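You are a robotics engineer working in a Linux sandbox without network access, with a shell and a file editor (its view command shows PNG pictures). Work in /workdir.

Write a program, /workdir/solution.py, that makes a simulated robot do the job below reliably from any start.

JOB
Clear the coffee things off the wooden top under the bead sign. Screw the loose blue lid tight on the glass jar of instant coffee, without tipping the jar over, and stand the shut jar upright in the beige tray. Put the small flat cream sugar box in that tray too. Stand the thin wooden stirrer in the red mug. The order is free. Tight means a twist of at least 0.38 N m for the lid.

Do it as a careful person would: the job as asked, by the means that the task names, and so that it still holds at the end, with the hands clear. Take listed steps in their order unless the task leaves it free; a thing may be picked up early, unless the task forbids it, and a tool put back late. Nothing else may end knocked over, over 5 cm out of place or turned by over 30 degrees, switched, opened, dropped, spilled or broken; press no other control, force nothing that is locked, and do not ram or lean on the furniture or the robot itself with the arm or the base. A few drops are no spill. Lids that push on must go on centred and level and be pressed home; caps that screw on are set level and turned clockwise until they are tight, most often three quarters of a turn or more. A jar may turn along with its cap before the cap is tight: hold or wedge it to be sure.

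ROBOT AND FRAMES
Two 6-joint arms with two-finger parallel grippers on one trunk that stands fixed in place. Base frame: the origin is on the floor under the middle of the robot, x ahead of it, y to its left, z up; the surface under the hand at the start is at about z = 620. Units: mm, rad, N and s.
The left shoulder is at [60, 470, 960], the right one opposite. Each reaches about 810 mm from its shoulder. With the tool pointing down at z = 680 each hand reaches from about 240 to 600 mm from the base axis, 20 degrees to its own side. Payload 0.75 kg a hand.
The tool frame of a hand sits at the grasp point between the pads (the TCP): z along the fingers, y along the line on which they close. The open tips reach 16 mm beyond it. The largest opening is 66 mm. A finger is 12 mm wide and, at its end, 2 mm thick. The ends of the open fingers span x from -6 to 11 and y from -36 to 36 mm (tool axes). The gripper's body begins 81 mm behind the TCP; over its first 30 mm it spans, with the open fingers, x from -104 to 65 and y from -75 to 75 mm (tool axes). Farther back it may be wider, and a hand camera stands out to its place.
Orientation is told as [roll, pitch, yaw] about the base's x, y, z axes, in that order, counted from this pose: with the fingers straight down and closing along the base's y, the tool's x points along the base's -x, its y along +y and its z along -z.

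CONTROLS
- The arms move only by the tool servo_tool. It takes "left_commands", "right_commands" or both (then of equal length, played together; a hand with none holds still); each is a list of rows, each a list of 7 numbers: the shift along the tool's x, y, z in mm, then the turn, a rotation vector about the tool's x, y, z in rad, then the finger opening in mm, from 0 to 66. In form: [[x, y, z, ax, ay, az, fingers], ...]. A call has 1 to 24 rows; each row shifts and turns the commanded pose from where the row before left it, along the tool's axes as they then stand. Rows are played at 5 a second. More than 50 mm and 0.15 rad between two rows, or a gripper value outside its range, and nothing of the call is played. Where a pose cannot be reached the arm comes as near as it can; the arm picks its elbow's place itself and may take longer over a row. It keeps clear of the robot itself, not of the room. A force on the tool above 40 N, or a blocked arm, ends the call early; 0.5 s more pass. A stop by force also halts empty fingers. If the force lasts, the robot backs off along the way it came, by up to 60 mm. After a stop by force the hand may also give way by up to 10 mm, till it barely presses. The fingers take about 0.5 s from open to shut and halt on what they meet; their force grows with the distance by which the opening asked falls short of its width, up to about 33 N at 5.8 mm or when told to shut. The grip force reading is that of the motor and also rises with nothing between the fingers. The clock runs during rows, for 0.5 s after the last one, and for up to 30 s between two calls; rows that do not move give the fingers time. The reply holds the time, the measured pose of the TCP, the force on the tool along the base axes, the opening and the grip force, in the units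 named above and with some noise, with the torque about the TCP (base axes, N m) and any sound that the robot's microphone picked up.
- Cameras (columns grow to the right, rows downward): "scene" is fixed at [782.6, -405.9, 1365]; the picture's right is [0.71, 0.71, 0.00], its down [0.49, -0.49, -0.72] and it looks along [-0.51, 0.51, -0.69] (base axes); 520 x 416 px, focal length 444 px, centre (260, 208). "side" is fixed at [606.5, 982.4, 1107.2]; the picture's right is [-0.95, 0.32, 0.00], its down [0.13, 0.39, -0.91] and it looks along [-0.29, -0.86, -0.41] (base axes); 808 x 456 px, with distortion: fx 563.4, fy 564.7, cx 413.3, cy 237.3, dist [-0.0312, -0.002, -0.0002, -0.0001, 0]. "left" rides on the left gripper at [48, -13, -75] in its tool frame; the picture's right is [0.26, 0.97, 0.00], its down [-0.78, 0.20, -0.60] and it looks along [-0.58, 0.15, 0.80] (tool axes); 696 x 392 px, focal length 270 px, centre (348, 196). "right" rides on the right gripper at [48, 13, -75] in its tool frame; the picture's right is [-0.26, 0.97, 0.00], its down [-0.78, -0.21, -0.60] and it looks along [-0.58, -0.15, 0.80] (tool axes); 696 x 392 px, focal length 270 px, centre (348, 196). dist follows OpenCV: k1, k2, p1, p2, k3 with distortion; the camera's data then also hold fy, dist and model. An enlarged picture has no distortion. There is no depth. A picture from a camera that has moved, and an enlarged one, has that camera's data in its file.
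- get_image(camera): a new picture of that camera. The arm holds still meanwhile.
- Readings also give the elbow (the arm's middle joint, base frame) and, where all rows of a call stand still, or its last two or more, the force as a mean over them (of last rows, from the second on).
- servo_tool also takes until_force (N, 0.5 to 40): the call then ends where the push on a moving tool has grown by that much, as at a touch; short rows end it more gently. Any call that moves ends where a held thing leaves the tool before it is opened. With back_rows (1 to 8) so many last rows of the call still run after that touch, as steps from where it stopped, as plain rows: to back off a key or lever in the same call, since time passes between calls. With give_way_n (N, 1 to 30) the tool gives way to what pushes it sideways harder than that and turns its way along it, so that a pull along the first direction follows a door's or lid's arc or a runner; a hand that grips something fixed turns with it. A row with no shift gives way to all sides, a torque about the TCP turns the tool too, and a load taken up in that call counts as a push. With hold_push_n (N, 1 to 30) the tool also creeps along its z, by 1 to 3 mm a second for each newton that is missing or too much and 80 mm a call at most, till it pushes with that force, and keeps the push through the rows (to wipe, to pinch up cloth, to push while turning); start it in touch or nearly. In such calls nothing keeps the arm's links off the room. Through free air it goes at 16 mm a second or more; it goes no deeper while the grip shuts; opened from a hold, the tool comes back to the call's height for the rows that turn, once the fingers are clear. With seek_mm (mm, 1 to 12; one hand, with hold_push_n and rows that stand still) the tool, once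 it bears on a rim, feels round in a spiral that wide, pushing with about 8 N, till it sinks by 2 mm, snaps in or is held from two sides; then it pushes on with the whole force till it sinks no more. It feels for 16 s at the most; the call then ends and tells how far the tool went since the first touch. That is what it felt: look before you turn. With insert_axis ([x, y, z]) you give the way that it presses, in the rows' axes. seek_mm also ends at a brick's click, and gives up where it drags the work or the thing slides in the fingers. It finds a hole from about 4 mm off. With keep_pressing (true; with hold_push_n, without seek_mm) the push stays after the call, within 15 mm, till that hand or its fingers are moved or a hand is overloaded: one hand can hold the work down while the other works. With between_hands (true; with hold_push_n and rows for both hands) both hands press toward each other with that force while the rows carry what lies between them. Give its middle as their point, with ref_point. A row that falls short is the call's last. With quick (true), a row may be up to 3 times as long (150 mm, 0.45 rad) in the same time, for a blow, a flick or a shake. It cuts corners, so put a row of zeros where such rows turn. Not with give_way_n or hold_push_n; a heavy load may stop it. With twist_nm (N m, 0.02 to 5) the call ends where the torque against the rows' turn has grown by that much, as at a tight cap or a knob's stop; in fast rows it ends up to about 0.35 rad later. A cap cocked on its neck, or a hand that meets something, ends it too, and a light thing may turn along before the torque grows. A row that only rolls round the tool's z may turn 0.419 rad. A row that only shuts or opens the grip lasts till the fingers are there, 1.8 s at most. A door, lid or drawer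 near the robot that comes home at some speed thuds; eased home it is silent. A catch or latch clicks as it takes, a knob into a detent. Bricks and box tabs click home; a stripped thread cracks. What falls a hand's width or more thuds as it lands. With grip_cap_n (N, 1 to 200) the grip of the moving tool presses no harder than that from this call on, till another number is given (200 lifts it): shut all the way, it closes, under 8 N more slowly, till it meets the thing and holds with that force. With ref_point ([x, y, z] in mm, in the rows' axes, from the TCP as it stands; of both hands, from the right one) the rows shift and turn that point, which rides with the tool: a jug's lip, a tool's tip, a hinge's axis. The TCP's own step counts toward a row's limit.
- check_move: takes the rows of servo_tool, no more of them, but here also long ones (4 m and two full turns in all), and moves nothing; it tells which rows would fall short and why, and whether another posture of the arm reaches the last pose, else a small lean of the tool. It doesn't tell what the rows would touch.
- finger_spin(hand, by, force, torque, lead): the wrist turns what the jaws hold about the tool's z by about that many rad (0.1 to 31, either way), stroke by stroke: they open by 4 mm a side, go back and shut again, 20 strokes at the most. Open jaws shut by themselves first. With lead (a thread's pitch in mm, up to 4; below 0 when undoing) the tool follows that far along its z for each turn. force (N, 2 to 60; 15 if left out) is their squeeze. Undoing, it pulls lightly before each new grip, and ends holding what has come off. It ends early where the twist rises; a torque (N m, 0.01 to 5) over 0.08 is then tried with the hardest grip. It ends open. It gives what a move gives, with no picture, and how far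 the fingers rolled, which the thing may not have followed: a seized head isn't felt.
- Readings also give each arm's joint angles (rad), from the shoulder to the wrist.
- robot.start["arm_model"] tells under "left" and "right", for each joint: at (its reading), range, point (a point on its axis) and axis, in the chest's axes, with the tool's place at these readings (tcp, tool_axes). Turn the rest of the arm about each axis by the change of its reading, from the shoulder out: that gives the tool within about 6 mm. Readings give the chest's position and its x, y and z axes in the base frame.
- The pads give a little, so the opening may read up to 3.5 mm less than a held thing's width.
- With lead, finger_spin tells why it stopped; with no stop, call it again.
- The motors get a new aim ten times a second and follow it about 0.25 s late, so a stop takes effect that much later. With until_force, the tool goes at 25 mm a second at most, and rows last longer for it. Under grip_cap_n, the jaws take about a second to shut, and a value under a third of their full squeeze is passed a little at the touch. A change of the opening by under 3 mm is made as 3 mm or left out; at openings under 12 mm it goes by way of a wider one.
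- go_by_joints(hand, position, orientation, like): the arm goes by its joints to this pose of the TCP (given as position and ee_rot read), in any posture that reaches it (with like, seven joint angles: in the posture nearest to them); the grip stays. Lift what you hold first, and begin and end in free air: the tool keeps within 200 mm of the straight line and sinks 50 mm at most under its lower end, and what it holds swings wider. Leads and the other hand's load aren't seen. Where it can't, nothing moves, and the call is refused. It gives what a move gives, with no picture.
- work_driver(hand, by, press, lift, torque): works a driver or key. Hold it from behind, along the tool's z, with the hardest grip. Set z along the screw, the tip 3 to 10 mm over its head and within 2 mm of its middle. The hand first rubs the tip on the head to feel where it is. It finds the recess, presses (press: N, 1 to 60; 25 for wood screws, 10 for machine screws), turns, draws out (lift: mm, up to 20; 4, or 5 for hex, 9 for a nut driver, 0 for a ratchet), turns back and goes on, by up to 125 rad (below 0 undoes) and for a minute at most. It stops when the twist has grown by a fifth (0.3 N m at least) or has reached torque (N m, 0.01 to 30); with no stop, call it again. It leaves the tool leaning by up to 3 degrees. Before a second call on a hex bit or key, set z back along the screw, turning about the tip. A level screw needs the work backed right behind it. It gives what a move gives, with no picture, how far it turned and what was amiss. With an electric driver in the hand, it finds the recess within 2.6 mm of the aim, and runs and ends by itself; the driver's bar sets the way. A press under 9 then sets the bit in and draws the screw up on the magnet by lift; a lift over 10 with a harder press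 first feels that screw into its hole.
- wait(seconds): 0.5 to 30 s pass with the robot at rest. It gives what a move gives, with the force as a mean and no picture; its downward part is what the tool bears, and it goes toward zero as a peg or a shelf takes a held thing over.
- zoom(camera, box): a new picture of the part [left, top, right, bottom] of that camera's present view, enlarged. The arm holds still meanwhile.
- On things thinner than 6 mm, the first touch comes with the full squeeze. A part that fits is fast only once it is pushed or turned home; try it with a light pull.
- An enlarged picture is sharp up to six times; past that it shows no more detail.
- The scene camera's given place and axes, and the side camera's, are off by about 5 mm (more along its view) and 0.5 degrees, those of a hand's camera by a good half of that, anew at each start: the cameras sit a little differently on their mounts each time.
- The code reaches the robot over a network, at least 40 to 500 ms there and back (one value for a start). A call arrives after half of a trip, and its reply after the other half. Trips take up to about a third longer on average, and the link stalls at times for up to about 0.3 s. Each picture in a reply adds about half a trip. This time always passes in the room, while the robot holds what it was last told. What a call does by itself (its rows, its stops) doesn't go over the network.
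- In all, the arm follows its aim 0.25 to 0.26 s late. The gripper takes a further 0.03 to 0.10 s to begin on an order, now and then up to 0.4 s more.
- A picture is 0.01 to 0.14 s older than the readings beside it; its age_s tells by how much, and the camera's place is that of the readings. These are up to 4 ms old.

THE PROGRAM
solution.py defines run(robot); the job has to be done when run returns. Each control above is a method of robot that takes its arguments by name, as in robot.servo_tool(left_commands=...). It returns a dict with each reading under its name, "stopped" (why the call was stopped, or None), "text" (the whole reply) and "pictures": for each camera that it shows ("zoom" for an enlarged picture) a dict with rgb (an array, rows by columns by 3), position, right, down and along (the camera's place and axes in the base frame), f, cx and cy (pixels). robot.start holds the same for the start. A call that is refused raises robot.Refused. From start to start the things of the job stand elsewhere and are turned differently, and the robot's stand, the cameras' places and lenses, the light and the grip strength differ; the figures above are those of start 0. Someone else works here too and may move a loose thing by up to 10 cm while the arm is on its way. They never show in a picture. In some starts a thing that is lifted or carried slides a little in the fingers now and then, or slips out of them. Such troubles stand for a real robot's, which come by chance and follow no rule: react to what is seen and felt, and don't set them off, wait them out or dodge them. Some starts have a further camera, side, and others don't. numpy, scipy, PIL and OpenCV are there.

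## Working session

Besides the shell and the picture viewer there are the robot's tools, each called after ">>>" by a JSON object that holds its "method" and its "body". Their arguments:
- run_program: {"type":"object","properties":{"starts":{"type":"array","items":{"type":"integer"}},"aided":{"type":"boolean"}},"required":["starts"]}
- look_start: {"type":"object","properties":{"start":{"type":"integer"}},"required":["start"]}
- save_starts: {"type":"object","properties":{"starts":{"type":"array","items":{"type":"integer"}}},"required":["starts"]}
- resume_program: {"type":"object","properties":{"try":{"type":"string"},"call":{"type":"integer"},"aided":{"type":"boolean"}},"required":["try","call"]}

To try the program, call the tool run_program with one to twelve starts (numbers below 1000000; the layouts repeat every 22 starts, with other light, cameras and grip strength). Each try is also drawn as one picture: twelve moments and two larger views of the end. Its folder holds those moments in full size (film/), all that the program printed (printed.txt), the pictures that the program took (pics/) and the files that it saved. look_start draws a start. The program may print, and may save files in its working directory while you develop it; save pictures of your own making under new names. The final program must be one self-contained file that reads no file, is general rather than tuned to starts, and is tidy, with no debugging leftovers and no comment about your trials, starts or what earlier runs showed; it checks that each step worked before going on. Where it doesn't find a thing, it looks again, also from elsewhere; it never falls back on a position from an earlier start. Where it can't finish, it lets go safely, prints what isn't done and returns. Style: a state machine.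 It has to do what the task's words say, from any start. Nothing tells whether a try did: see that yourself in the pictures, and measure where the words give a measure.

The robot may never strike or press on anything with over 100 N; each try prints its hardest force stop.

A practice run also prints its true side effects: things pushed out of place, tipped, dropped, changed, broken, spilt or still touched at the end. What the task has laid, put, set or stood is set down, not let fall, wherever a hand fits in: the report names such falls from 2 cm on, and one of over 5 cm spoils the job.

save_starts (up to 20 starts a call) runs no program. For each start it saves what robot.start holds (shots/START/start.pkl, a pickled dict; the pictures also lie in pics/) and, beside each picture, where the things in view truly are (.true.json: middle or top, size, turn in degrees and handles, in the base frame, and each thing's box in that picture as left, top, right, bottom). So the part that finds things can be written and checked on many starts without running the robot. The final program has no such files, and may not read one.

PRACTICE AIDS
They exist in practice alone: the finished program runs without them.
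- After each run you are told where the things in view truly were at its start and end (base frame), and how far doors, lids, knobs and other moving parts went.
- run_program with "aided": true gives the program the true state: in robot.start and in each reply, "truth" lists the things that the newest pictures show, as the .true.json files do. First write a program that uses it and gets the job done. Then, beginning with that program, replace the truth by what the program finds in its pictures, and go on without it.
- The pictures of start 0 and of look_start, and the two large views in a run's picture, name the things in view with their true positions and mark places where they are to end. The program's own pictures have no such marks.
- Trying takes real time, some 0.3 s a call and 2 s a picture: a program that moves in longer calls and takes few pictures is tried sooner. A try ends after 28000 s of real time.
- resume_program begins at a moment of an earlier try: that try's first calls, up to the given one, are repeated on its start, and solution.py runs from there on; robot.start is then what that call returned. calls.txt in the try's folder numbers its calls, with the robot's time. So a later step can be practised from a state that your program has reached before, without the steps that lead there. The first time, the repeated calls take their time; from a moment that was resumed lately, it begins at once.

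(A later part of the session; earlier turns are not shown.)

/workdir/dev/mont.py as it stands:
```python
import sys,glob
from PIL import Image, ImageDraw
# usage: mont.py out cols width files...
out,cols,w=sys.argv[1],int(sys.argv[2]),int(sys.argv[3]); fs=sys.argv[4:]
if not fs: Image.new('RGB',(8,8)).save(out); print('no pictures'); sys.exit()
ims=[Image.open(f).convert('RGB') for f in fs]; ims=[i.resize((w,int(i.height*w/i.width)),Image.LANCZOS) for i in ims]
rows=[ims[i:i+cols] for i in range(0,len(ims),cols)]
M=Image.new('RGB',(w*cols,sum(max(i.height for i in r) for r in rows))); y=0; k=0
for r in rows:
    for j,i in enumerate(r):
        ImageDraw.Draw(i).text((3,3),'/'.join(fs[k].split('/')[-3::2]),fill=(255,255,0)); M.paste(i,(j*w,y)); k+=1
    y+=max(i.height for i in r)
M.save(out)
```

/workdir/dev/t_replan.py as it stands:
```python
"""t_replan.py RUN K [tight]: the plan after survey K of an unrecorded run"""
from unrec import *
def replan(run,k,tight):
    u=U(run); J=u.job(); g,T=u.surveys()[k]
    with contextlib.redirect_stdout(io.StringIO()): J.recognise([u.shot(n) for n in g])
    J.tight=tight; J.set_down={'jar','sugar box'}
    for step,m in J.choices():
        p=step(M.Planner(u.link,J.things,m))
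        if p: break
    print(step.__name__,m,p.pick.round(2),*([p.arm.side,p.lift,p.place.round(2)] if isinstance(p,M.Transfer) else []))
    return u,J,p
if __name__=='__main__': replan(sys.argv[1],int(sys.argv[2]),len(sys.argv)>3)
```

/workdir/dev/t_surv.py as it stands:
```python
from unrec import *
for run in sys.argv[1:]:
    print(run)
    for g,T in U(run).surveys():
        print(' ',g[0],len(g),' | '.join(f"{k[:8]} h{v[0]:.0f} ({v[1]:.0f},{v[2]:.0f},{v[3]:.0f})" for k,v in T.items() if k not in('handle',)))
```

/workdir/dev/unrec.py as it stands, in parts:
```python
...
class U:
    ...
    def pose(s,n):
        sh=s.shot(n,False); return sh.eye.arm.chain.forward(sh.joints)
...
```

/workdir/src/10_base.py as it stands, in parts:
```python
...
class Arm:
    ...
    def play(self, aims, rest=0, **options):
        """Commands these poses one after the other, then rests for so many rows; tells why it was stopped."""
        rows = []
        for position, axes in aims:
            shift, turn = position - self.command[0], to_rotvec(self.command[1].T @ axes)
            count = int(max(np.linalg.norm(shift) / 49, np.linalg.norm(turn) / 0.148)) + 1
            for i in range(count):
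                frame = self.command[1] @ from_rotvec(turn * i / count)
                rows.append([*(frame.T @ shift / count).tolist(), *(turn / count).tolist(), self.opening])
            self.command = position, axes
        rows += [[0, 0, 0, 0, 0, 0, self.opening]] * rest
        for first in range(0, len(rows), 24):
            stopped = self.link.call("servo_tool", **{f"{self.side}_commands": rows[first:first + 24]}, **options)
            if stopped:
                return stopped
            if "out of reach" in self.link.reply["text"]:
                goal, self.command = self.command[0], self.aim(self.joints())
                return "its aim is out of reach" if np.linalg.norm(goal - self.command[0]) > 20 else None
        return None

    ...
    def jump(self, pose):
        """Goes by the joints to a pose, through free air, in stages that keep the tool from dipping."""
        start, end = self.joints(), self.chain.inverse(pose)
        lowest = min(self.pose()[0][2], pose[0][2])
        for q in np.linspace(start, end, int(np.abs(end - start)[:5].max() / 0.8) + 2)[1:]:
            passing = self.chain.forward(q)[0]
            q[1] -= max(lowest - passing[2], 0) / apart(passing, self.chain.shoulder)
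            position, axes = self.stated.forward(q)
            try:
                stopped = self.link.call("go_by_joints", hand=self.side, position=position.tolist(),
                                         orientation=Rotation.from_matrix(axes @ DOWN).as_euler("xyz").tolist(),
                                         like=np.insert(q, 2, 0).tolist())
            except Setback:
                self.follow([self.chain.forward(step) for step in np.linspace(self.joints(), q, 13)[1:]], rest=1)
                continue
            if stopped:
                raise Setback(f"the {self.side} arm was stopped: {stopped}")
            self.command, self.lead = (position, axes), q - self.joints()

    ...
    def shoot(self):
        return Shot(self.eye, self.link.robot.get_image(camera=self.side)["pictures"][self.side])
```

>>> {"method": "run_program", "body": {"starts": [89,91,92,93,94,95,97,98,99,101,110,125]}}

```text
start 89: the program ran to its end; ended at 678 s after 416 calls; force stops 0; side effects: none; picture: runs/063_start89/film.png
truly, at the start (base frame, mm): coffee jar middle [311.0, 96.0, 701.0], turned -14.0 degrees; wooden stirrer middle [384.0, -304.0, 622.0], turned -149.0 degrees; staff mug0 top [543.0, -69.0, 626.0], turned 9.0 degrees; finished work tray top [365.0, 383.0, 622.0], turned -51.0 degrees; sugar box middle [445.0, -9.0, 626.0], turned 93.0 degrees; mug middle [561.0, -66.0, 668.0], turned 9.0 degrees; lid middle [310.0, -40.0, 633.0], turned -90.0 degrees; finished work tray middle [365.0, 383.0, 640.0], turned -51.0 degrees; round bead middle [787.0, 167.0, 860.0], turned 165.0 degrees; round bead middle [787.0, 133.0, 860.0], turned -71.0 degrees; button middle [787.0, 230.0, 780.0], turned -156.0 degrees; letter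 S bead middle [786.0, -103.0, 859.0], turned -62.0 degrees; button middle [787.0, 264.0, 780.0], turned 80.0 degrees; letter S bead middle [786.0, -69.0, 859.0], turned -98.0 degrees; letter T bead middle [786.0, -166.0, 859.0], turned -98.0 degrees; star charm middle [786.0, 169.0, 780.0], turned 97.0 degrees
truly, at the end (base frame, mm): coffee jar middle [329.0, 421.0, 705.0], turned 14.0 degrees; wooden stirrer middle [563.0, -64.0, 688.0], turned -157.0 degrees; staff mug0 top [543.0, -69.0, 626.0], turned 9.0 degrees; finished work tray top [365.0, 383.0, 622.0], turned -51.0 degrees; sugar box middle [402.0, 339.0, 630.0], turned -156.0 degrees; lid middle [329.0, 421.0, 778.0], turned 172.0 degrees; finished work tray middle [365.0, 383.0, 640.0], turned -51.0 degrees; capsule machine crank middle [580.0, -630.0, 901.0], turned to 0.0 degrees (shut 0.0, open 1110.0); hopper capsule middle [649.0, -570.0, 1065.0], turned -91.0 degrees
truly, parts that move: top third small parts cabinet drawer slides from 0 (shut) to 125 (open) mm: 0 at the start, 0 to 0 on the way, 0 at the end; top right small parts cabinet drawer slides from 0 (shut) to 125 (open) mm: 0 at the start, 0 to 0 on the way, 0 at the end; top second small parts cabinet drawer slides from 0 (shut) to 125 (open) mm: 0 at the start, 0 to 0 on the way, 0 at the end; second third small parts cabinet drawer slides from 0 (shut) to 125 (open) mm: 0 at the start, 0 to 0 on the way, 0 at the end; second top third small parts cabinet drawer slides from 0 (shut) to 125 (open) mm: 0 at the start, 0 to 0 on the way, 0 at the end; top plan chest drawer slides from 0 (shut) to 613 (open) mm: 0 at the start, 0 to 0 on the way, 0 at the end; second top second small parts cabinet drawer slides from 0 (shut) to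 125 (open) mm: 0 at the start, 0 to 0 on the way, 0 at the end; capsule machine crank turns from 0 (shut) to 1110 (open) degrees: 0 at the start, 0 to 0 on the way, 0 at the end
The job is done.

start 91: the program ran to its end; ended at 555 s after 417 calls; force stops 0; side effects: none; picture: runs/063_start91/film.png
truly, at the start (base frame, mm): coffee jar middle [301.0, 68.0, 701.0], turned 172.0 degrees; wooden stirrer middle [320.0, -324.0, 622.0], turned 104.0 degrees; staff mug0 top [596.0, -153.0, 626.0], turned -156.0 degrees; finished work tray top [515.0, 318.0, 622.0], turned -60.0 degrees; sugar box middle [411.0, 107.0, 626.0], turned 85.0 degrees; finished work tray middle [515.0, 318.0, 640.0], turned -60.0 degrees; lid middle [310.0, -40.0, 633.0], turned -90.0 degrees; star charm middle [785.0, 265.0, 853.0], turned 148.0 degrees; star charm middle [787.0, 229.0, 853.0], turned -88.0 degrees; mug middle [579.0, -161.0, 668.0], turned -156.0 degrees; button middle [787.0, 327.0, 853.0], turned -105.0 degrees; round bead middle [787.0, 167.0, 860.0], turned 165.0 degrees; button middle [787.0, 361.0, 853.0], turned 131.0 degrees; round bead middle [787.0, 133.0, 860.0], turned -71.0 degrees; button middle [787.0, 264.0, 780.0], turned 80.0 degrees; button middle [787.0, 230.0, 780.0], turned -156.0 degrees
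truly, at the end (base frame, mm): coffee jar middle [484.0, 369.0, 705.0], turned -170.0 degrees; wooden stirrer middle [613.0, -141.0, 688.0], turned 39.0 degrees; staff mug0 top [596.0, -153.0, 626.0], turned -156.0 degrees; finished work tray top [515.0, 318.0, 622.0], turned -60.0 degrees; sugar box middle [545.0, 270.0, 630.0], turned 158.0 degrees; lid middle [484.0, 369.0, 777.0], turned 156.0 degrees; capsule machine crank middle [580.0, -630.0, 901.0], turned to 0.0 degrees (shut 0.0, open 1110.0); finished work tray middle [515.0, 318.0, 640.0], turned -60.0 degrees; mug middle [579.0, -161.0, 668.0], turned -156.0 degrees
truly, parts that move: top third small parts cabinet drawer slides from 0 (shut) to 125 (open) mm: 0 at the start, 0 to 0 on the way, 0 at the end; top right small parts cabinet drawer slides from 0 (shut) to 125 (open) mm: 0 at the start, 0 to 0 on the way, 0 at the end; top second small parts cabinet drawer slides from 0 (shut) to 125 (open) mm: 0 at the start, 0 to 0 on the way, 0 at the end; top plan chest drawer slides from 0 (shut) to 613 (open) mm: 0 at the start, 0 to 0 on the way, 0 at the end; capsule machine crank turns from 0 (shut) to 1110 (open) degrees: 0 at the start, 0 to 0 on the way, 0 at the end; top left small parts cabinet drawer slides from 0 (shut) to 125 (open) mm: 0 at the start, 0 to 0 on the way, 0 at the end; second top right small parts cabinet drawer slides from 0 (shut) to 125 (open) mm: 0 at the start, 0 to 0 on the way, 0 at the end; second right small parts cabinet drawer slides from 0 (shut) to 125 (open) mm: 0 at the start, 0 to 0 on the way, 0 at the end
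The job is done.

start 92: the program ran to its end; ended at 642 s after 509 calls; force stops 0; side effects: none; picture: runs/063_start92/film.png
truly, at the start (base frame, mm): coffee jar middle [343.0, 34.0, 701.0], turned 71.0 degrees; wooden stirrer middle [373.0, -408.0, 622.0], turned 46.0 degrees; staff mug0 top [592.0, -178.0, 626.0], turned 38.0 degrees; finished work tray top [418.0, 325.0, 622.0], turned 40.0 degrees; sugar box middle [488.0, -57.0, 626.0], turned 15.0 degrees; lid middle [310.0, -140.0, 633.0], turned -90.0 degrees; mug middle [607.0, -166.0, 668.0], turned 38.0 degrees; finished work tray middle [418.0, 325.0, 640.0], turned 40.0 degrees; letter S bead middle [786.0, -168.0, 859.0], turned -98.0 degrees; letter R bead middle [786.0, -105.0, 859.0], turned -62.0 degrees; letter R bead middle [786.0, -71.0, 859.0], turned -98.0 degrees; star charm middle [785.0, 165.0, 853.0], turned 148.0 degrees; letter M bead middle [786.0, -169.0, 786.0], turned -98.0 degrees; star charm middle [787.0, 129.0, 853.0], turned -88.0 degrees; button middle [786.0, 227.0, 853.0], turned -105.0 degrees; letter M bead middle [786.0, -202.0, 786.0], turned -62.0 degrees
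truly, at the end (base frame, mm): coffee jar middle [464.0, 361.0, 705.0], turned 101.0 degrees; wooden stirrer middle [611.0, -171.0, 688.0], turned 19.0 degrees; staff mug0 top [592.0, -178.0, 626.0], turned 39.0 degrees; finished work tray top [418.0, 325.0, 622.0], turned 40.0 degrees; sugar box middle [378.0, 286.0, 630.0], turned -169.0 degrees; lid middle [464.0, 361.0, 777.0], turned 153.0 degrees; finished work tray middle [418.0, 325.0, 640.0], turned 40.0 degrees; mug middle [607.0, -166.0, 668.0], turned 39.0 degrees
truly, parts that move: top plan chest drawer slides from 0 (shut) to 613 (open) mm: 0 at the start, 0 to 0 on the way, 0 at the end; second second small parts cabinet drawer slides from 0 (shut) to 125 (open) mm: 0 at the start, 0 to 0 on the way, 0 at the end; second third small parts cabinet drawer slides from 0 (shut) to 125 (open) mm: 0 at the start, 0 to 0 on the way, 0 at the end; second left small parts cabinet drawer slides from 0 (shut) to 125 (open) mm: 0 at the start, 0 to 0 on the way, 0 at the end; second second second small parts cabinet drawer slides from 0 (shut) to 125 (open) mm: 0 at the start, 0 to 0 on the way, 0 at the end; second second left small parts cabinet drawer slides from 0 (shut) to 125 (open) mm: 0 at the start, 0 to 0 on the way, 0 at the end; top second small parts cabinet drawer slides from 0 (shut) to 125 (open) mm: 0 at the start, 0 to 0 on the way, 0 at the end; second top right small parts cabinet drawer slides from 0 (shut) to 125 (open) mm: 0 at the start, 0 to 0 on the way, 0 at the end
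Setback: the sugar box is not where it was expected.
The job is done.

start 93: the program ran to its end; ended at 610 s after 411 calls; force stops 0; side effects: none; picture: runs/063_start93/film.png
truly, at the start (base frame, mm): coffee jar middle [264.0, 69.0, 701.0], turned -71.0 degrees; wooden stirrer middle [283.0, -276.0, 622.0], turned -175.0 degrees; staff mug0 top [449.0, -234.0, 626.0], turned -150.0 degrees; finished work tray top [544.0, 359.0, 622.0], turned 80.0 degrees; sugar box middle [506.0, 61.0, 626.0], turned -153.0 degrees; mug middle [433.0, -243.0, 668.0], turned -150.0 degrees; lid middle [310.0, -40.0, 633.0], turned -90.0 degrees; letter S bead middle [786.0, -103.0, 859.0], turned -62.0 degrees; letter S bead middle [786.0, -69.0, 859.0], turned -98.0 degrees; letter T bead middle [786.0, -166.0, 859.0], turned -98.0 degrees; letter R bead middle [786.0, -6.0, 859.0], turned -62.0 degrees; letter T bead middle [786.0, -200.0, 859.0], turned -62.0 degrees; letter M bead middle [786.0, -103.0, 786.0], turned -62.0 degrees; letter M bead middle [786.0, -69.0, 786.0], turned -98.0 degrees; letter R bead middle [787.0, 28.0, 859.0], turned -98.0 degrees; letter N bead middle [786.0, -166.0, 786.0], turned -98.0 degrees
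truly, at the end (base frame, mm): coffee jar middle [555.0, 415.0, 705.0], turned -14.0 degrees; wooden stirrer middle [461.0, -218.0, 688.0], turned -126.0 degrees; staff mug0 top [449.0, -234.0, 626.0], turned -150.0 degrees; finished work tray top [544.0, 359.0, 622.0], turned 80.0 degrees; sugar box middle [535.0, 306.0, 630.0], turned -153.0 degrees; lid middle [555.0, 415.0, 778.0], turned 64.0 degrees; mug middle [433.0, -243.0, 668.0], turned -150.0 degrees; capsule machine crank middle [580.0, -630.0, 901.0], turned to 0.0 degrees (shut 0.0, open 1110.0); hopper capsule middle [649.0, -570.0, 1065.0], turned -91.0 degrees; finished work tray middle [544.0, 359.0, 640.0], turned 80.0 degrees; hopper capsule middle [649.0, -620.0, 1065.0], turned -90.0 degrees
truly, parts that move: top third small parts cabinet drawer slides from 0 (shut) to 125 (open) mm: 0 at the start, 0 to 0 on the way, 0 at the end; top right small parts cabinet drawer slides from 0 (shut) to 125 (open) mm: 0 at the start, 0 to 0 on the way, 0 at the end; top plan chest drawer slides from 0 (shut) to 613 (open) mm: 0 at the start, 0 to 0 on the way, 0 at the end; top second small parts cabinet drawer slides from 0 (shut) to 125 (open) mm: 0 at the start, 0 to 0 on the way, 0 at the end; top left small parts cabinet drawer slides from 0 (shut) to 125 (open) mm: 0 at the start, 0 to 0 on the way, 0 at the end; second top right small parts cabinet drawer slides from 0 (shut) to 125 (open) mm: 0 at the start, 0 to 0 on the way, 0 at the end; capsule machine crank turns from 0 (shut) to 1110 (open) degrees: 0 at the start, 0 to 0 on the way, 0 at the end; third second small parts cabinet drawer slides from 0 (shut) to 125 (open) mm: 0 at the start, 0 to 0 on the way, 0 at the end
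The job is done.

start 94: the program ran to its end; ended at 628 s after 455 calls; force stops 0; side effects: none; picture: runs/063_start94/film.png
truly, at the start (base frame, mm): coffee jar middle [373.0, 69.0, 701.0], turned 120.0 degrees; wooden stirrer middle [443.0, -253.0, 622.0], turned -151.0 degrees; staff mug0 top [523.0, -54.0, 626.0], turned -56.0 degrees; finished work tray top [461.0, 395.0, 622.0], turned -115.0 degrees; sugar box middle [485.0, 128.0, 626.0], turned 1.0 degrees; lid middle [310.0, -40.0, 633.0], turned -90.0 degrees; finished work tray middle [461.0, 395.0, 640.0], turned -115.0 degrees; star charm middle [785.0, 265.0, 853.0], turned 148.0 degrees; button middle [787.0, 327.0, 853.0], turned -105.0 degrees; star charm middle [787.0, 229.0, 853.0], turned -88.0 degrees; button middle [787.0, 361.0, 853.0], turned 131.0 degrees; mug middle [533.0, -70.0, 668.0], turned -56.0 degrees; round bead middle [787.0, 167.0, 860.0], turned 165.0 degrees; round bead middle [787.0, 424.0, 860.0], turned -122.0 degrees; round bead middle [787.0, 327.0, 787.0], turned -173.0 degrees; button middle [787.0, 264.0, 780.0], turned 80.0 degrees
truly, at the end (base frame, mm): coffee jar middle [486.0, 446.0, 705.0], turned 157.0 degrees; wooden stirrer middle [542.0, -39.0, 690.0], turned -144.0 degrees; staff mug0 top [523.0, -54.0, 626.0], turned -56.0 degrees; finished work tray top [461.0, 395.0, 622.0], turned -115.0 degrees; sugar box middle [438.0, 345.0, 630.0], turned 27.0 degrees; lid middle [486.0, 446.0, 778.0], turned 98.0 degrees; finished work tray middle [461.0, 395.0, 640.0], turned -115.0 degrees; capsule machine crank middle [580.0, -630.0, 901.0], turned to 0.0 degrees (shut 0.0, open 1110.0); mug middle [533.0, -70.0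, 668.0], turned -56.0 degrees
truly, parts that move: top third small parts cabinet drawer slides from 0 (shut) to 125 (open) mm: 0 at the start, 0 to 0 on the way, 0 at the end; capsule machine crank turns from 0 (shut) to 1110 (open) degrees: 0 at the start, 0 to 0 on the way, 0 at the end; top second small parts cabinet drawer slides from 0 (shut) to 125 (open) mm: 0 at the start, 0 to 0 on the way, 0 at the end; top left small parts cabinet drawer slides from 0 (shut) to 125 (open) mm: 0 at the start, 0 to 0 on the way, 0 at the end; second top right small parts cabinet drawer slides from 0 (shut) to 125 (open) mm: 0 at the start, 0 to 0 on the way, 0 at the end; top plan chest drawer slides from 0 (shut) to 613 (open) mm: 0 at the start, 0 to 0 on the way, 0 at the end; second plan chest drawer slides from 0 (shut) to 613 (open) mm: -0 at the start, -0 to -0 on the way, -0 at the end; third plan chest drawer slides from 0 (shut) to 613 (open) mm: 0 at the start, 0 to 0 on the way, 0 at the end
Setback: the left arm was stopped: stopped in row 6 (left hand): the held thing left the tool; the commanded pose is now the measured one.
The job is done.

start 95: the program ran to its end; ended at 687 s after 417 calls; force stops 0; side effects: none; picture: runs/063_start95/film.png
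truly, at the start (base frame, mm): coffee jar middle [359.0, 121.0, 701.0], turned -57.0 degrees; wooden stirrer middle [363.0, -198.0, 622.0], turned -90.0 degrees; staff mug0 top [487.0, -182.0, 626.0], turned 106.0 degrees; finished work tray top [455.0, 340.0, 622.0], turned 85.0 degrees; sugar box middle [559.0, 120.0, 626.0], turned 110.0 degrees; lid middle [360.0, 10.0, 633.0], turned -90.0 degrees; mug middle [482.0, -164.0, 668.0], turned 106.0 degrees; finished work tray middle [455.0, 340.0, 640.0], turned 85.0 degrees; round bead middle [837.0, 217.0, 860.0], turned 165.0 degrees; star charm middle [837.0, 279.0, 853.0], turned -88.0 degrees; round bead middle [837.0, 183.0, 860.0], turned -71.0 degrees
truly, at the end (base frame, mm): coffee jar middle [460.0, 395.0, 705.0], turned -32.0 degrees; wooden stirrer middle [502.0, -169.0, 689.0], turned -138.0 degrees; staff mug0 top [487.0, -182.0, 626.0], turned 106.0 degrees; finished work tray top [455.0, 340.0, 622.0], turned 85.0 degrees; sugar box middle [457.0, 271.0, 630.0], turned 104.0 degrees; lid middle [460.0, 395.0, 777.0], turned 107.0 degrees; mug middle [482.0, -164.0, 668.0], turned 106.0 degrees; finished work tray middle [455.0, 340.0, 640.0], turned 85.0 degrees; capsule machine crank middle [630.0, -580.0, 901.0], turned to 0.0 degrees (shut 0.0, open 1110.0)
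truly, parts that move: top plan chest drawer slides from 0 (shut) to 613 (open) mm: 0 at the start, 0 to 0 on the way, 0 at the end; capsule machine crank turns from 0 (shut) to 1110 (open) degrees: 0 at the start, 0 to 0 on the way, 0 at the end; top second small parts cabinet drawer slides from 0 (shut) to 125 (open) mm: 0 at the start, 0 to 0 on the way, 0 at the end; second top right small parts cabinet drawer slides from 0 (shut) to 125 (open) mm: 0 at the start, 0 to 0 on the way, 0 at the end; second plan chest drawer slides from 0 (shut) to 613 (open) mm: -0 at the start, -0 to -0 on the way, -0 at the end; third plan chest drawer slides from 0 (shut) to 613 (open) mm: 0 at the start, 0 to 0 on the way, 0 at the end
The job is done.

start 97: the program ran to its end; ended at 654 s after 435 calls; force stops 0; side effects: staff mug0 tipped; staff mug0 was pushed out of place; picture: runs/063_start97/film.png
truly, at the start (base frame, mm): coffee jar middle [465.0, 99.0, 701.0], turned -27.0 degrees; wooden stirrer middle [372.0, -286.0, 622.0], turned 78.0 degrees; staff mug0 top [506.0, -170.0, 626.0], turned 11.0 degrees; finished work tray top [393.0, 353.0, 622.0], turned 123.0 degrees; sugar box middle [446.0, 6.0, 626.0], turned 84.0 degrees; lid middle [310.0, -40.0, 633.0], turned -90.0 degrees; mug middle [524.0, -166.0, 668.0], turned 11.0 degrees; finished work tray middle [393.0, 353.0, 640.0], turned 123.0 degrees; round bead middle [787.0, 167.0, 860.0], turned 165.0 degrees; round bead middle [787.0, 133.0, 860.0], turned -71.0 degrees; star charm middle [787.0, 229.0, 853.0], turned -88.0 degrees; star charm middle [785.0, 265.0, 853.0], turned 148.0 degrees
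truly, at the end (base frame, mm): coffee jar middle [360.0, 400.0, 705.0], turned -18.0 degrees; wooden stirrer middle [587.0, -52.0, 626.0], turned 40.0 degrees; staff mug0 top [520.0, -126.0, 658.0], turned -38.0 degrees; finished work tray top [393.0, 353.0, 622.0], turned 123.0 degrees; sugar box middle [426.0, 301.0, 630.0], turned 175.0 degrees; lid middle [360.0, 400.0, 777.0], turned 158.0 degrees; finished work tray middle [393.0, 353.0, 640.0], turned 123.0 degrees; capsule machine crank middle [580.0, -630.0, 901.0], turned to 0.0 degrees (shut 0.0, open 1110.0); hopper capsule middle [649.0, -570.0, 1065.0], turned -91.0 degrees; hopper capsule middle [649.0, -620.0, 1065.0], turned -90.0 degrees; mug middle [559.0, -104.0, 650.0], turned -38.0 degrees; hopper capsule middle [674.0, -595.0, 1100.0], turned -90.0 degrees
truly, parts that move: capsule machine crank turns from 0 (shut) to 1110 (open) degrees: 0 at the start, 0 to 0 on the way, 0 at the end; second top right small parts cabinet drawer slides from 0 (shut) to 125 (open) mm: 0 at the start, 0 to 0 on the way, 0 at the end; top plan chest drawer slides from 0 (shut) to 613 (open) mm: 0 at the start, 0 to 0 on the way, 0 at the end; second plan chest drawer slides from 0 (shut) to 613 (open) mm: -0 at the start, -0 to -0 on the way, -0 at the end; third plan chest drawer slides from 0 (shut) to 613 (open) mm: 0 at the start, 0 to 0 on the way, 0 at the end; second top third small parts cabinet drawer slides from 0 (shut) to 125 (open) mm: 0 at the start, 0 to 0 on the way, 0 at the end; second top second small parts cabinet drawer slides from 0 (shut) to 125 (open) mm: 0 at the start, 0 to 0 on the way, 0 at the end
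Setback: the right arm was stopped: stopped in row 10 (right hand): the held thing left the tool; the commanded pose is now the measured one.
Not done: stand the stirrer in the mug.

start 98: the program ran to its end; ended at 656 s after 505 calls; force stops 0; side effects: none; picture: runs/063_start98/film.png
truly, at the start (base frame, mm): coffee jar middle [447.0, -24.0, 701.0], turned 7.0 degrees; wooden stirrer middle [393.0, -355.0, 622.0], turned -35.0 degrees; staff mug0 top [596.0, -254.0, 626.0], turned 30.0 degrees; finished work tray top [452.0, 247.0, 622.0], turned 126.0 degrees; sugar box middle [541.0, -117.0, 626.0], turned -107.0 degrees; finished work tray middle [452.0, 247.0, 640.0], turned 126.0 degrees; lid middle [310.0, -140.0, 633.0], turned -90.0 degrees; round bead middle [787.0, 67.0, 860.0], turned 165.0 degrees; star charm middle [787.0, 129.0, 853.0], turned -88.0 degrees; round bead middle [787.0, 33.0, 860.0], turned -71.0 degrees; star charm middle [785.0, 165.0, 853.0], turned 148.0 degrees; button middle [787.0, 227.0, 853.0], turned -105.0 degrees; mug middle [612.0, -245.0, 668.0], turned 30.0 degrees; star charm middle [786.0, 69.0, 780.0], turned 97.0 degrees; button middle [787.0, 130.0, 780.0], turned -156.0 degrees; star charm middle [785.0, 32.0, 780.0], turned -139.0 degrees
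truly, at the end (base frame, mm): coffee jar middle [422.0, 296.0, 705.0], turned 17.0 degrees; wooden stirrer middle [619.0, -252.0, 688.0], turned -166.0 degrees; staff mug0 top [596.0, -254.0, 626.0], turned 30.0 degrees; finished work tray top [452.0, 247.0, 622.0], turned 126.0 degrees; sugar box middle [475.0, 192.0, 630.0], turned -59.0 degrees; lid middle [422.0, 296.0, 777.0], turned 61.0 degrees; finished work tray middle [452.0, 247.0, 640.0], turned 126.0 degrees; mug middle [612.0, -245.0, 668.0], turned 30.0 degrees
truly, parts that move: top second small parts cabinet drawer slides from 0 (shut) to 125 (open) mm: 0 at the start, 0 to 0 on the way, 0 at the end; top plan chest drawer slides from 0 (shut) to 613 (open) mm: 0 at the start, 0 to 0 on the way, 0 at the end; top left small parts cabinet drawer slides from 0 (shut) to 125 (open) mm: 0 at the start, 0 to 0 on the way, 0 at the end; second left small parts cabinet drawer slides from 0 (shut) to 125 (open) mm: 0 at the start, 0 to 0 on the way, 0 at the end; second plan chest drawer slides from 0 (shut) to 613 (open) mm: -0 at the start, -0 to -0 on the way, -0 at the end; top third small parts cabinet drawer slides from 0 (shut) to 125 (open) mm: 0 at the start, 0 to 0 on the way, 0 at the end; second top third small parts cabinet drawer slides from 0 (shut) to 125 (open) mm: 0 at the start, 0 to 0 on the way, 0 at the end
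Setback: the sugar box is not where it was expected.
The job is done.

start 99: the program ran to its end; ended at 741 s after 471 calls; force stops 0; side effects: none; picture: runs/063_start99/film.png
truly, at the start (base frame, mm): coffee jar middle [355.0, -72.0, 701.0], turned 116.0 degrees; wooden stirrer middle [373.0, -272.0, 622.0], turned 23.0 degrees; staff mug0 top [543.0, -313.0, 626.0], turned -161.0 degrees; finished work tray top [499.0, 271.0, 622.0], turned 100.0 degrees; sugar box middle [593.0, -173.0, 626.0], turned 57.0 degrees; mug middle [525.0, -319.0, 668.0], turned -161.0 degrees; lid middle [360.0, -190.0, 633.0], turned -90.0 degrees; letter S bead middle [837.0, -252.0, 859.0], turned -62.0 degrees; letter S bead middle [836.0, -218.0, 859.0], turned -98.0 degrees; letter T bead middle [836.0, -315.0, 859.0], turned -98.0 degrees; letter T bead middle [836.0, -349.0, 859.0], turned -62.0 degrees; letter R bead middle [836.0, -155.0, 859.0], turned -62.0 degrees; letter R bead middle [836.0, -121.0, 859.0], turned -98.0 degrees; letter M bead middle [836.0, -252.0, 786.0], turned -62.0 degrees
truly, at the end (base frame, mm): coffee jar middle [490.0, 328.0, 705.0], turned 165.0 degrees; wooden stirrer middle [566.0, -323.0, 689.0], turned -22.0 degrees; staff mug0 top [543.0, -313.0, 626.0], turned -161.0 degrees; finished work tray top [499.0, 271.0, 622.0], turned 100.0 degrees; sugar box middle [513.0, 203.0, 630.0], turned 152.0 degrees; lid middle [490.0, 328.0, 777.0], turned 92.0 degrees; mug middle [525.0, -319.0, 668.0], turned -161.0 degrees; finished work tray middle [499.0, 271.0, 640.0], turned 100.0 degrees
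truly, parts that move: second top left small parts cabinet drawer slides from 0 (shut) to 125 (open) mm: 0 at the start, 0 to 0 on the way, 0 at the end; top plan chest drawer slides from 0 (shut) to 613 (open) mm: 0 at the start, 0 to 0 on the way, 0 at the end; second plan chest drawer slides from 0 (shut) to 613 (open) mm: -0 at the start, -0 to -0 on the way, -0 at the end; third plan chest drawer slides from 0 (shut) to 613 (open) mm: 0 at the start, 0 to 0 on the way, 0 at the end; top left small parts cabinet drawer slides from 0 (shut) to 125 (open) mm: 0 at the start, 0 to 0 on the way, 0 at the end; second left small parts cabinet drawer slides from 0 (shut) to 125 (open) mm: 0 at the start, 0 to 0 on the way, 0 at the end; third left small parts cabinet drawer slides from 0 (shut) to 125 (open) mm: 0 at the start, 0 to 0 on the way, 0 at the end; top second small parts cabinet drawer slides from 0 (shut) to 125 (open) mm: 0 at the start, 0 to 0 on the way, 0 at the end
The job is done.

start 101: the program ran to its end; ended at 600 s after 419 calls; force stops 0; side effects: none; picture: runs/063_start101/film.png
truly, at the start (base frame, mm): coffee jar middle [327.0, 47.0, 701.0], turned 180.0 degrees; wooden stirrer middle [262.0, -226.0, 622.0], turned 127.0 degrees; staff mug0 top [491.0, -212.0, 626.0], turned 24.0 degrees; finished work tray top [348.0, 363.0, 622.0], turned -101.0 degrees; sugar box middle [565.0, 122.0, 626.0], turned 161.0 degrees; mug middle [508.0, -204.0, 668.0], turned 24.0 degrees; finished work tray middle [348.0, 363.0, 640.0], turned -101.0 degrees; lid middle [310.0, -40.0, 633.0], turned -90.0 degrees; button middle [787.0, 327.0, 853.0], turned -105.0 degrees; star charm middle [785.0, 265.0, 853.0], turned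 148.0 degrees; button middle [787.0, 361.0, 853.0], turned 131.0 degrees; star charm middle [787.0, 229.0, 853.0], turned -88.0 degrees; round bead middle [787.0, 424.0, 860.0], turned -122.0 degrees; round bead middle [787.0, 327.0, 787.0], turned -173.0 degrees; round bead middle [787.0, 361.0, 787.0], turned 63.0 degrees; round bead middle [787.0, 167.0, 860.0], turned 165.0 degrees
truly, at the end (base frame, mm): coffee jar middle [360.0, 419.0, 705.0], turned -161.0 degrees; wooden stirrer middle [509.0, -205.0, 688.0], turned -147.0 degrees; staff mug0 top [491.0, -212.0, 626.0], turned 24.0 degrees; finished work tray top [349.0, 362.0, 622.0], turned -100.0 degrees; sugar box middle [339.0, 306.0, 630.0], turned 64.0 degrees; lid middle [360.0, 419.0, 778.0], turned 159.0 degrees; finished work tray middle [349.0, 362.0, 640.0], turned -100.0 degrees; mug middle [508.0, -205.0, 668.0], turned 24.0 degrees
truly, parts that move: top third small parts cabinet drawer slides from 0 (shut) to 125 (open) mm: 0 at the start, 0 to 0 on the way, 0 at the end; top right small parts cabinet drawer slides from 0 (shut) to 125 (open) mm: 0 at the start, 0 to 0 on the way, 0 at the end; top second small parts cabinet drawer slides from 0 (shut) to 125 (open) mm: 0 at the start, 0 to 0 on the way, 0 at the end; top left small parts cabinet drawer slides from 0 (shut) to 125 (open) mm: 0 at the start, 0 to 0 on the way, 0 at the end; second top third small parts cabinet drawer slides from 0 (shut) to 125 (open) mm: 0 at the start, 0 to 0 on the way, 0 at the end; second second right small parts cabinet drawer slides from 0 (shut) to 125 (open) mm: 0 at the start, 0 to 0 on the way, 0 at the end; capsule machine crank turns from 0 (shut) to 1110 (open) degrees: 0 at the start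, 0 to 0 on the way, 0 at the end; top plan chest drawer slides from 0 (shut) to 613 (open) mm: 0 at the start, 0 to 0 on the way, 0 at the end
The job is done.

start 110: the program ran to its end; ended at 497 s after 385 calls; force stops 0; side effects: none; picture: runs/063_start110/film.png
truly, at the start (base frame, mm): coffee jar middle [256.0, 176.0, 701.0], turned 21.0 degrees; wooden stirrer middle [470.0, -134.0, 622.0], turned -174.0 degrees; staff mug0 top [362.0, -33.0, 626.0], turned -2.0 degrees; finished work tray top [361.0, 405.0, 622.0], turned -40.0 degrees; sugar box middle [619.0, 189.0, 626.0], turned -34.0 degrees; mug middle [381.0, -34.0, 668.0], turned -2.0 degrees; lid middle [310.0, 60.0, 633.0], turned -90.0 degrees; finished work tray middle [361.0, 405.0, 640.0], turned -40.0 degrees
truly, at the end (base frame, mm): coffee jar middle [318.0, 442.0, 705.0], turned 53.0 degrees; wooden stirrer middle [364.0, -10.0, 688.0], turned 85.0 degrees; staff mug0 top [362.0, -33.0, 626.0], turned -2.0 degrees; finished work tray top [361.0, 405.0, 622.0], turned -40.0 degrees; sugar box middle [396.0, 349.0, 630.0], turned -84.0 degrees; lid middle [318.0, 442.0, 777.0], turned 121.0 degrees; capsule machine crank middle [580.0, -530.0, 901.0], turned to 0.0 degrees (shut 0.0, open 1110.0); finished work tray middle [361.0, 405.0, 640.0], turned -40.0 degrees; hopper capsule middle [649.0, -470.0, 1065.0], turned -91.0 degrees; hopper capsule middle [674.0, -495.0, 1100.0], turned -90.0 degrees; hopper capsule middle [700.0, -470.0, 1065.0], turned -90.0 degrees; mug middle [381.0, -34.0, 668.0], turned -2.0 degrees; hopper capsule middle [725.0, -495.0, 1100.0], turned -90.0 degrees; hopper capsule middle [700.0, -520.0, 1135.0], turned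 -90.0 degrees
truly, parts that move: capsule machine crank turns from 0 (shut) to 1110 (open) degrees: 0 at the start, 0 to 0 on the way, 0 at the end; second top left small parts cabinet drawer slides from 0 (shut) to 125 (open) mm: 0 at the start, 0 to 0 on the way, 0 at the end; second right small parts cabinet drawer slides from 0 (shut) to 125 (open) mm: 0 at the start, 0 to 0 on the way, 0 at the end; second third small parts cabinet drawer slides from 0 (shut) to 125 (open) mm: 0 at the start, 0 to 0 on the way, 0 at the end; second top third small parts cabinet drawer slides from 0 (shut) to 125 (open) mm: 0 at the start, 0 to 0 on the way, 0 at the end; top plan chest drawer slides from 0 (shut) to 613 (open) mm: 0 at the start, 0 to 0 on the way, 0 at the end; top second small parts cabinet drawer slides from 0 (shut) to 125 (open) mm: 0 at the start, 0 to 0 on the way, 0 at the end; top right small parts cabinet drawer slides from 0 (shut) to 125 (open) mm: 0 at the start, 0 to 0 on the way, 0 at the end
The job is done.

start 125: the program ran to its end; ended at 748 s after 583 calls; force stops 1, the hardest at 41 N; side effects: none; picture: runs/063_start125/film.png
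truly, at the start (base frame, mm): coffee jar middle [338.0, 171.0, 701.0], turned -80.0 degrees; wooden stirrer middle [304.0, -173.0, 622.0], turned -4.0 degrees; staff mug0 top [512.0, 64.0, 626.0], turned -155.0 degrees; finished work tray top [432.0, 394.0, 622.0], turned -137.0 degrees; sugar box middle [594.0, 161.0, 626.0], turned 112.0 degrees; lid middle [310.0, 60.0, 633.0], turned -90.0 degrees; mug middle [495.0, 56.0, 668.0], turned -155.0 degrees; finished work tray middle [432.0, 394.0, 640.0], turned -137.0 degrees; button middle [786.0, 427.0, 853.0], turned -105.0 degrees; button middle [786.0, 461.0, 853.0], turned 131.0 degrees; round bead middle [787.0, 525.0, 860.0], turned -122.0 degrees; star charm middle [785.0, 365.0, 853.0], turned 148.0 degrees; star charm middle [787.0, 329.0, 853.0], turned -88.0 degrees; round bead middle [787.0, 558.0, 860.0], turned 114.0 degrees
truly, at the end (base frame, mm): coffee jar middle [474.0, 437.0, 705.0], turned -69.0 degrees; wooden stirrer middle [523.0, 74.0, 691.0], turned 96.0 degrees; staff mug0 top [512.0, 64.0, 626.0], turned -155.0 degrees; finished work tray top [432.0, 394.0, 622.0], turned -137.0 degrees; sugar box middle [396.0, 356.0, 630.0], turned 1.0 degrees; lid middle [474.0, 437.0, 778.0], turned 114.0 degrees; capsule machine crank middle [580.0, -530.0, 901.0], turned to 0.0 degrees (shut 0.0, open 1110.0); finished work tray middle [432.0, 394.0, 640.0], turned -137.0 degrees; hopper capsule middle [649.0, -469.0, 1065.0], turned -91.0 degrees; hopper capsule middle [649.0, -520.0, 1065.0], turned -90.0 degrees; hopper capsule middle [675.0, -495.0, 1100.0], turned -90.0 degrees; hopper capsule middle [700.0, -469.0, 1065.0], turned -90.0 degrees; hopper capsule middle [649.0, -570.0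, 1065.0], turned -89.0 degrees; hopper capsule middle [674.0, -545.0, 1100.0], turned -89.0 degrees; hopper capsule middle [649.0, -620.0, 1065.0], turned -91.0 degrees
truly, parts that move: capsule machine crank turns from 0 (shut) to 1110 (open) degrees: 0 at the start, 0 to 0 on the way, 0 at the end; top right small parts cabinet drawer slides from 0 (shut) to 125 (open) mm: 0 at the start, 0 to 0 on the way, 0 at the end; top plan chest drawer slides from 0 (shut) to 613 (open) mm: 0 at the start, 0 to 0 on the way, 0 at the end; second top third small parts cabinet drawer slides from 0 (shut) to 125 (open) mm: 0 at the start, 0 to 0 on the way, 0 at the end; second top right small parts cabinet drawer slides from 0 (shut) to 125 (open) mm: 0 at the start, 0 to 0 on the way, 0 at the end; top third small parts cabinet drawer slides from 0 (shut) to 125 (open) mm: 0 at the start, 0 to 0 on the way, 0 at the end; top second small parts cabinet drawer slides from 0 (shut) to 125 (open) mm: 0 at the start, 0 to 0 on the way, 0 at the end; second plan chest drawer slides from 0 (shut) to 613 (open) mm: -0 at the start, -0 to -0 on the way, -0 at the end
Setback: the left arm was stopped: stopped in row 11 (left hand): the force on the tool passed its limit at 41 N (the readings are from after the stop); the commanded pose is now the measured one.
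The job is done.
```

```bash
cd /workdir; cd dev; python3 t_surv.py 063_start97 063_start125 063_start94 2>&1 | sed 's/tray h40 ([0-9,]*) | //' | cut -c1-170; cd ..; ls runs/063_start97/pics | grep png | awk -F_ '$1>395' | tr '\n' ' '; sed -n 362,412p runs/063_start97/calls.txt | sed 's/servo_tool/sv/;s/go_by_joints/J/;s/get_image/img/' | tr '\n' ';'
```

```text
063_start97
  6 16 mug h95 (501,-173,620) | jar h163 (459,96,620) | lid h26 (303,-42,620) | sugar bo h12 (440,3,620) | stirrer h4 (364,-288,620)
  87 8 mug h95 (501,-174,620) | jar h163 (378,113,620) | lid h26 (303,-42,620) | sugar bo h12 (440,4,620) | stirrer h4 (364,-288,620)
  150 8 mug h95 (501,-173,620) | jar h163 (378,114,620) | lid h26 (307,6,620) | sugar bo h12 (440,4,620) | stirrer h4 (364,-288,620)
  218 8 mug h95 (501,-174,620) | jar h167 (379,114,620) | sugar bo h12 (440,3,620) | stirrer h4 (365,-288,620)
  290 8 mug h95 (501,-174,620) | jar h167 (377,111,620) | sugar bo h12 (440,4,620) | stirrer h4 (365,-288,620)
  344 8 mug h95 (501,-174,620) | jar h167 (355,396,624) | sugar bo h12 (440,4,620) | stirrer h4 (364,-288,620)
  395 8 mug h95 (501,-174,620) | jar h167 (355,397,624) | sugar bo h12 (420,298,624) | stirrer h4 (365,-288,620)
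  447 16 jar h167 (355,397,624) | sugar bo h12 (420,298,624)
063_start125
  5 16 mug h95 (523,63,620) | jar h163 (348,172,620) | lid h26 (320,61,620) | sugar bo h12 (604,162,620) | stirrer h4 (314,-172,620)
  83 8 mug h95 (523,63,620) | jar h163 (376,130,620) | lid h26 (320,61,620) | sugar bo h12 (604,162,620) | stirrer h4 (314,-172,620)
  140 8 mug h95 (523,63,620) | jar h163 (376,130,620) | lid h26 (321,36,620) | sugar bo h12 (604,162,620) | stirrer h4 (314,-172,620)
  195 8 mug h95 (523,63,620) | jar h163 (376,130,620) | lid h26 (306,20,620) | sugar bo h12 (604,162,620) | stirrer h4 (314,-172,620)
  262 8 mug h95 (523,64,620) | jar h167 (373,134,620) | sugar bo h12 (604,162,620) | stirrer h4 (314,-172,620)
  340 8 mug h95 (523,64,620) | jar h167 (370,132,620) | sugar bo h12 (604,162,620) | stirrer h4 (314,-172,620)
  405 8 mug h95 (523,64,620) | jar h167 (357,153,620) | sugar bo h12 (604,162,620) | stirrer h4 (313,-172,620)
  459 8 mug h95 (523,63,620) | jar h167 (483,435,624) | sugar bo h12 (604,162,620) | stirrer h4 (313,-172,620)
  513 8 mug h95 (523,64,620) | jar h167 (483,436,624) | sugar bo h12 (480,176,620) | stirrer h4 (313,-172,620)
  563 8 mug h95 (523,64,620) | jar h167 (483,435,624) | sugar bo h12 (406,357,624) | stirrer h4 (313,-172,620)
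  616 8 mug h95 (523,63,620) | jar h167 (484,436,624) | sugar bo h12 (406,357,624) | stirrer h4 (523,63,626)
063_start94
  5 16 mug h95 (519,-57,620) | jar h163 (372,67,620) | lid h26 (304,-42,620) | sugar bo h12 (479,125,620) | stirrer h4 (436,-256,620)
  81 8 mug h95 (518,-56,620) | jar h163 (367,66,620) | lid h26 (304,-43,620) | sugar bo h12 (433,342,624) | stirrer h4 (436,-256,620)
  140 8 mug h95 (519,-57,620) | jar h163 (378,112,620) | lid h26 (304,-43,620) | sugar bo h12 (433,342,624) | stirrer h4 (436,-256,620)
  196 8 mug h95 (519,-56,620) | jar h163 (378,113,620) | lid h26 (306,5,620) | sugar bo h12 (433,342,624) | stirrer h4 (436,-256,620)
  261 8 mug h95 (519,-56,620) | jar h167 (376,115,620) | sugar bo h12 (433,342,624) | stirrer h4 (436,-256,620)
  332 8 mug h95 (519,-56,620) | jar h167 (375,111,620) | sugar bo h12 (433,342,624) | stirrer h4 (436,-256,620)
  378 8 mug h95 (519,-57,620) | jar h167 (373,115,620) | sugar bo h12 (433,342,624) | stirrer h4 (436,-256,620)
  430 8 mug h95 (519,-57,620) | jar h167 (481,442,624) | sugar bo h12 (433,342,624) | stirrer h4 (436,-256,620)
  483 8 mug h95 (519,-56,620) | jar h167 (481,442,624) | sugar bo h12 (433,342,624) | stirrer h4 (519,-56,626)
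396_right.png 400_left.png 401_right.png 404_left.png 405_right.png 408_left.png 409_right.png 415_left.png 416_right.png 418_right.png 421_right.png 429_left.png 430_right.png 447_left.png 448_right.png 451_left.png 452_right.png 455_left.png 456_right.png 459_left.png 460_right.png 468_left.png 469_right.png 472_left.png 473_right.png 476_left.png 477_right.png 480_left.png 481_right.png 362 536.2 s sv;363 536.5 s img;364 536.9 s img;365 542.4 s J;366 544.3 s J;367 546.3 s J;368 548.2 s J;369 549.8 s J;370 550.1 s img;371 550.5 s img;372 552.7 s sv;373 552.9 s img;374 554.9 s sv;375 555.1 s img;376 556.3 s sv;377 557.9 s sv;378 560.9 s sv;379 564.0 s sv;380 565.8 s J;381 567.5 s J;382 569.2 s J;383 569.4 s img;384 569.9 s img;385 573.4 s sv;386 574.7 s sv;387 576.3 s sv;388 578.3 s sv;389 579.6 s sv;390 581.2 s sv;391 582.9 s J;392 584.6 s J;393 586.2 s J;394 588.0 s sv;395 589.0 s J;396 591.4 s J;397 592.6 s sv;398 595.0 s J;399 596.2 s sv;400 596.5 s img;401 596.9 s img;402 599.0 s sv;403 601.0 s sv;404 601.2 s img;405 601.6 s img;406 604.0 s sv;407 606.1 s sv;408 606.4 s img;409 606.8 s img;410 609.1 s sv;411 611.3 s sv;412 611.6 s img;
```

View /workdir/runs/063_start97/film.png

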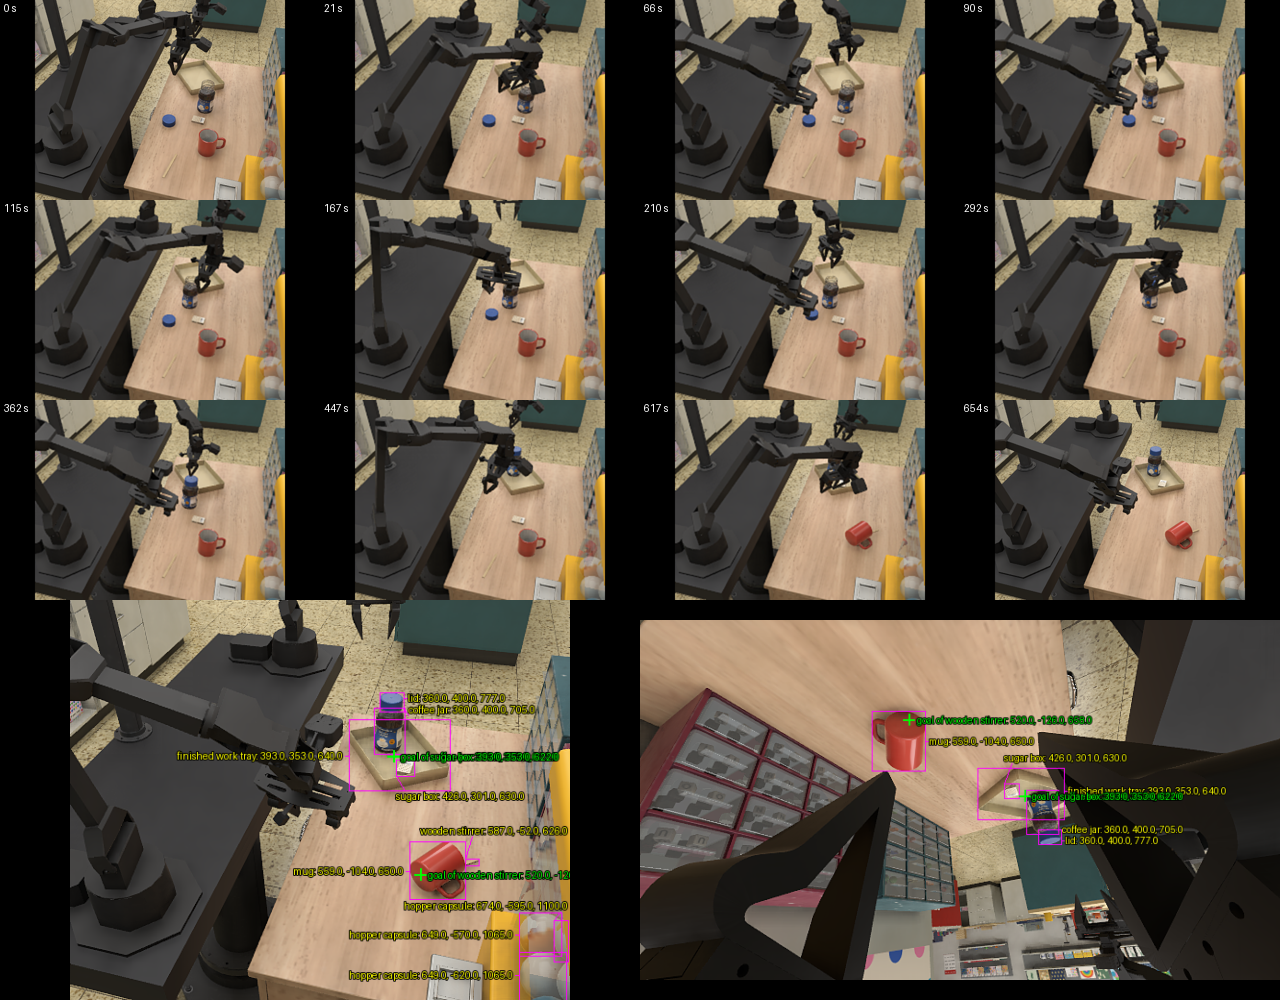

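```bash
cd /workdir; P=runs/063_start97/pics; python3 dev/mont.py dev/t.png 2 696 $P/421_right.png $P/430_right.png $P/429_left.png $(ls runs/063_start95/pics/*_right.png | tail -6 | head -1); cd dev; python3 t_replan.py 063_start97 6 t; python3 - <<'E'
from unrec import *
u=U('063_start97')
for n in (421,430):
    p=u.pose(n); print(n,p[0].round(1),p[1].round(2).tolist())
E
```

```text
stirrer_to_mug 24.0 [ 375.39 -237.33  626.5    -0.15    0.72] right 300 [ 508.3  -168.71  746.15    1.3     0.  ]
421 [ 377.5 -235.5  660.4] [[-0.21, -0.98, -0.03], [-0.97, 0.21, -0.14], [0.15, 0.0, -0.99]]
430 [ 501.1 -172.6  925.8] [[-0.22, -0.56, 0.79], [-0.16, 0.83, 0.54], [-0.96, -0.01, -0.28]]
```

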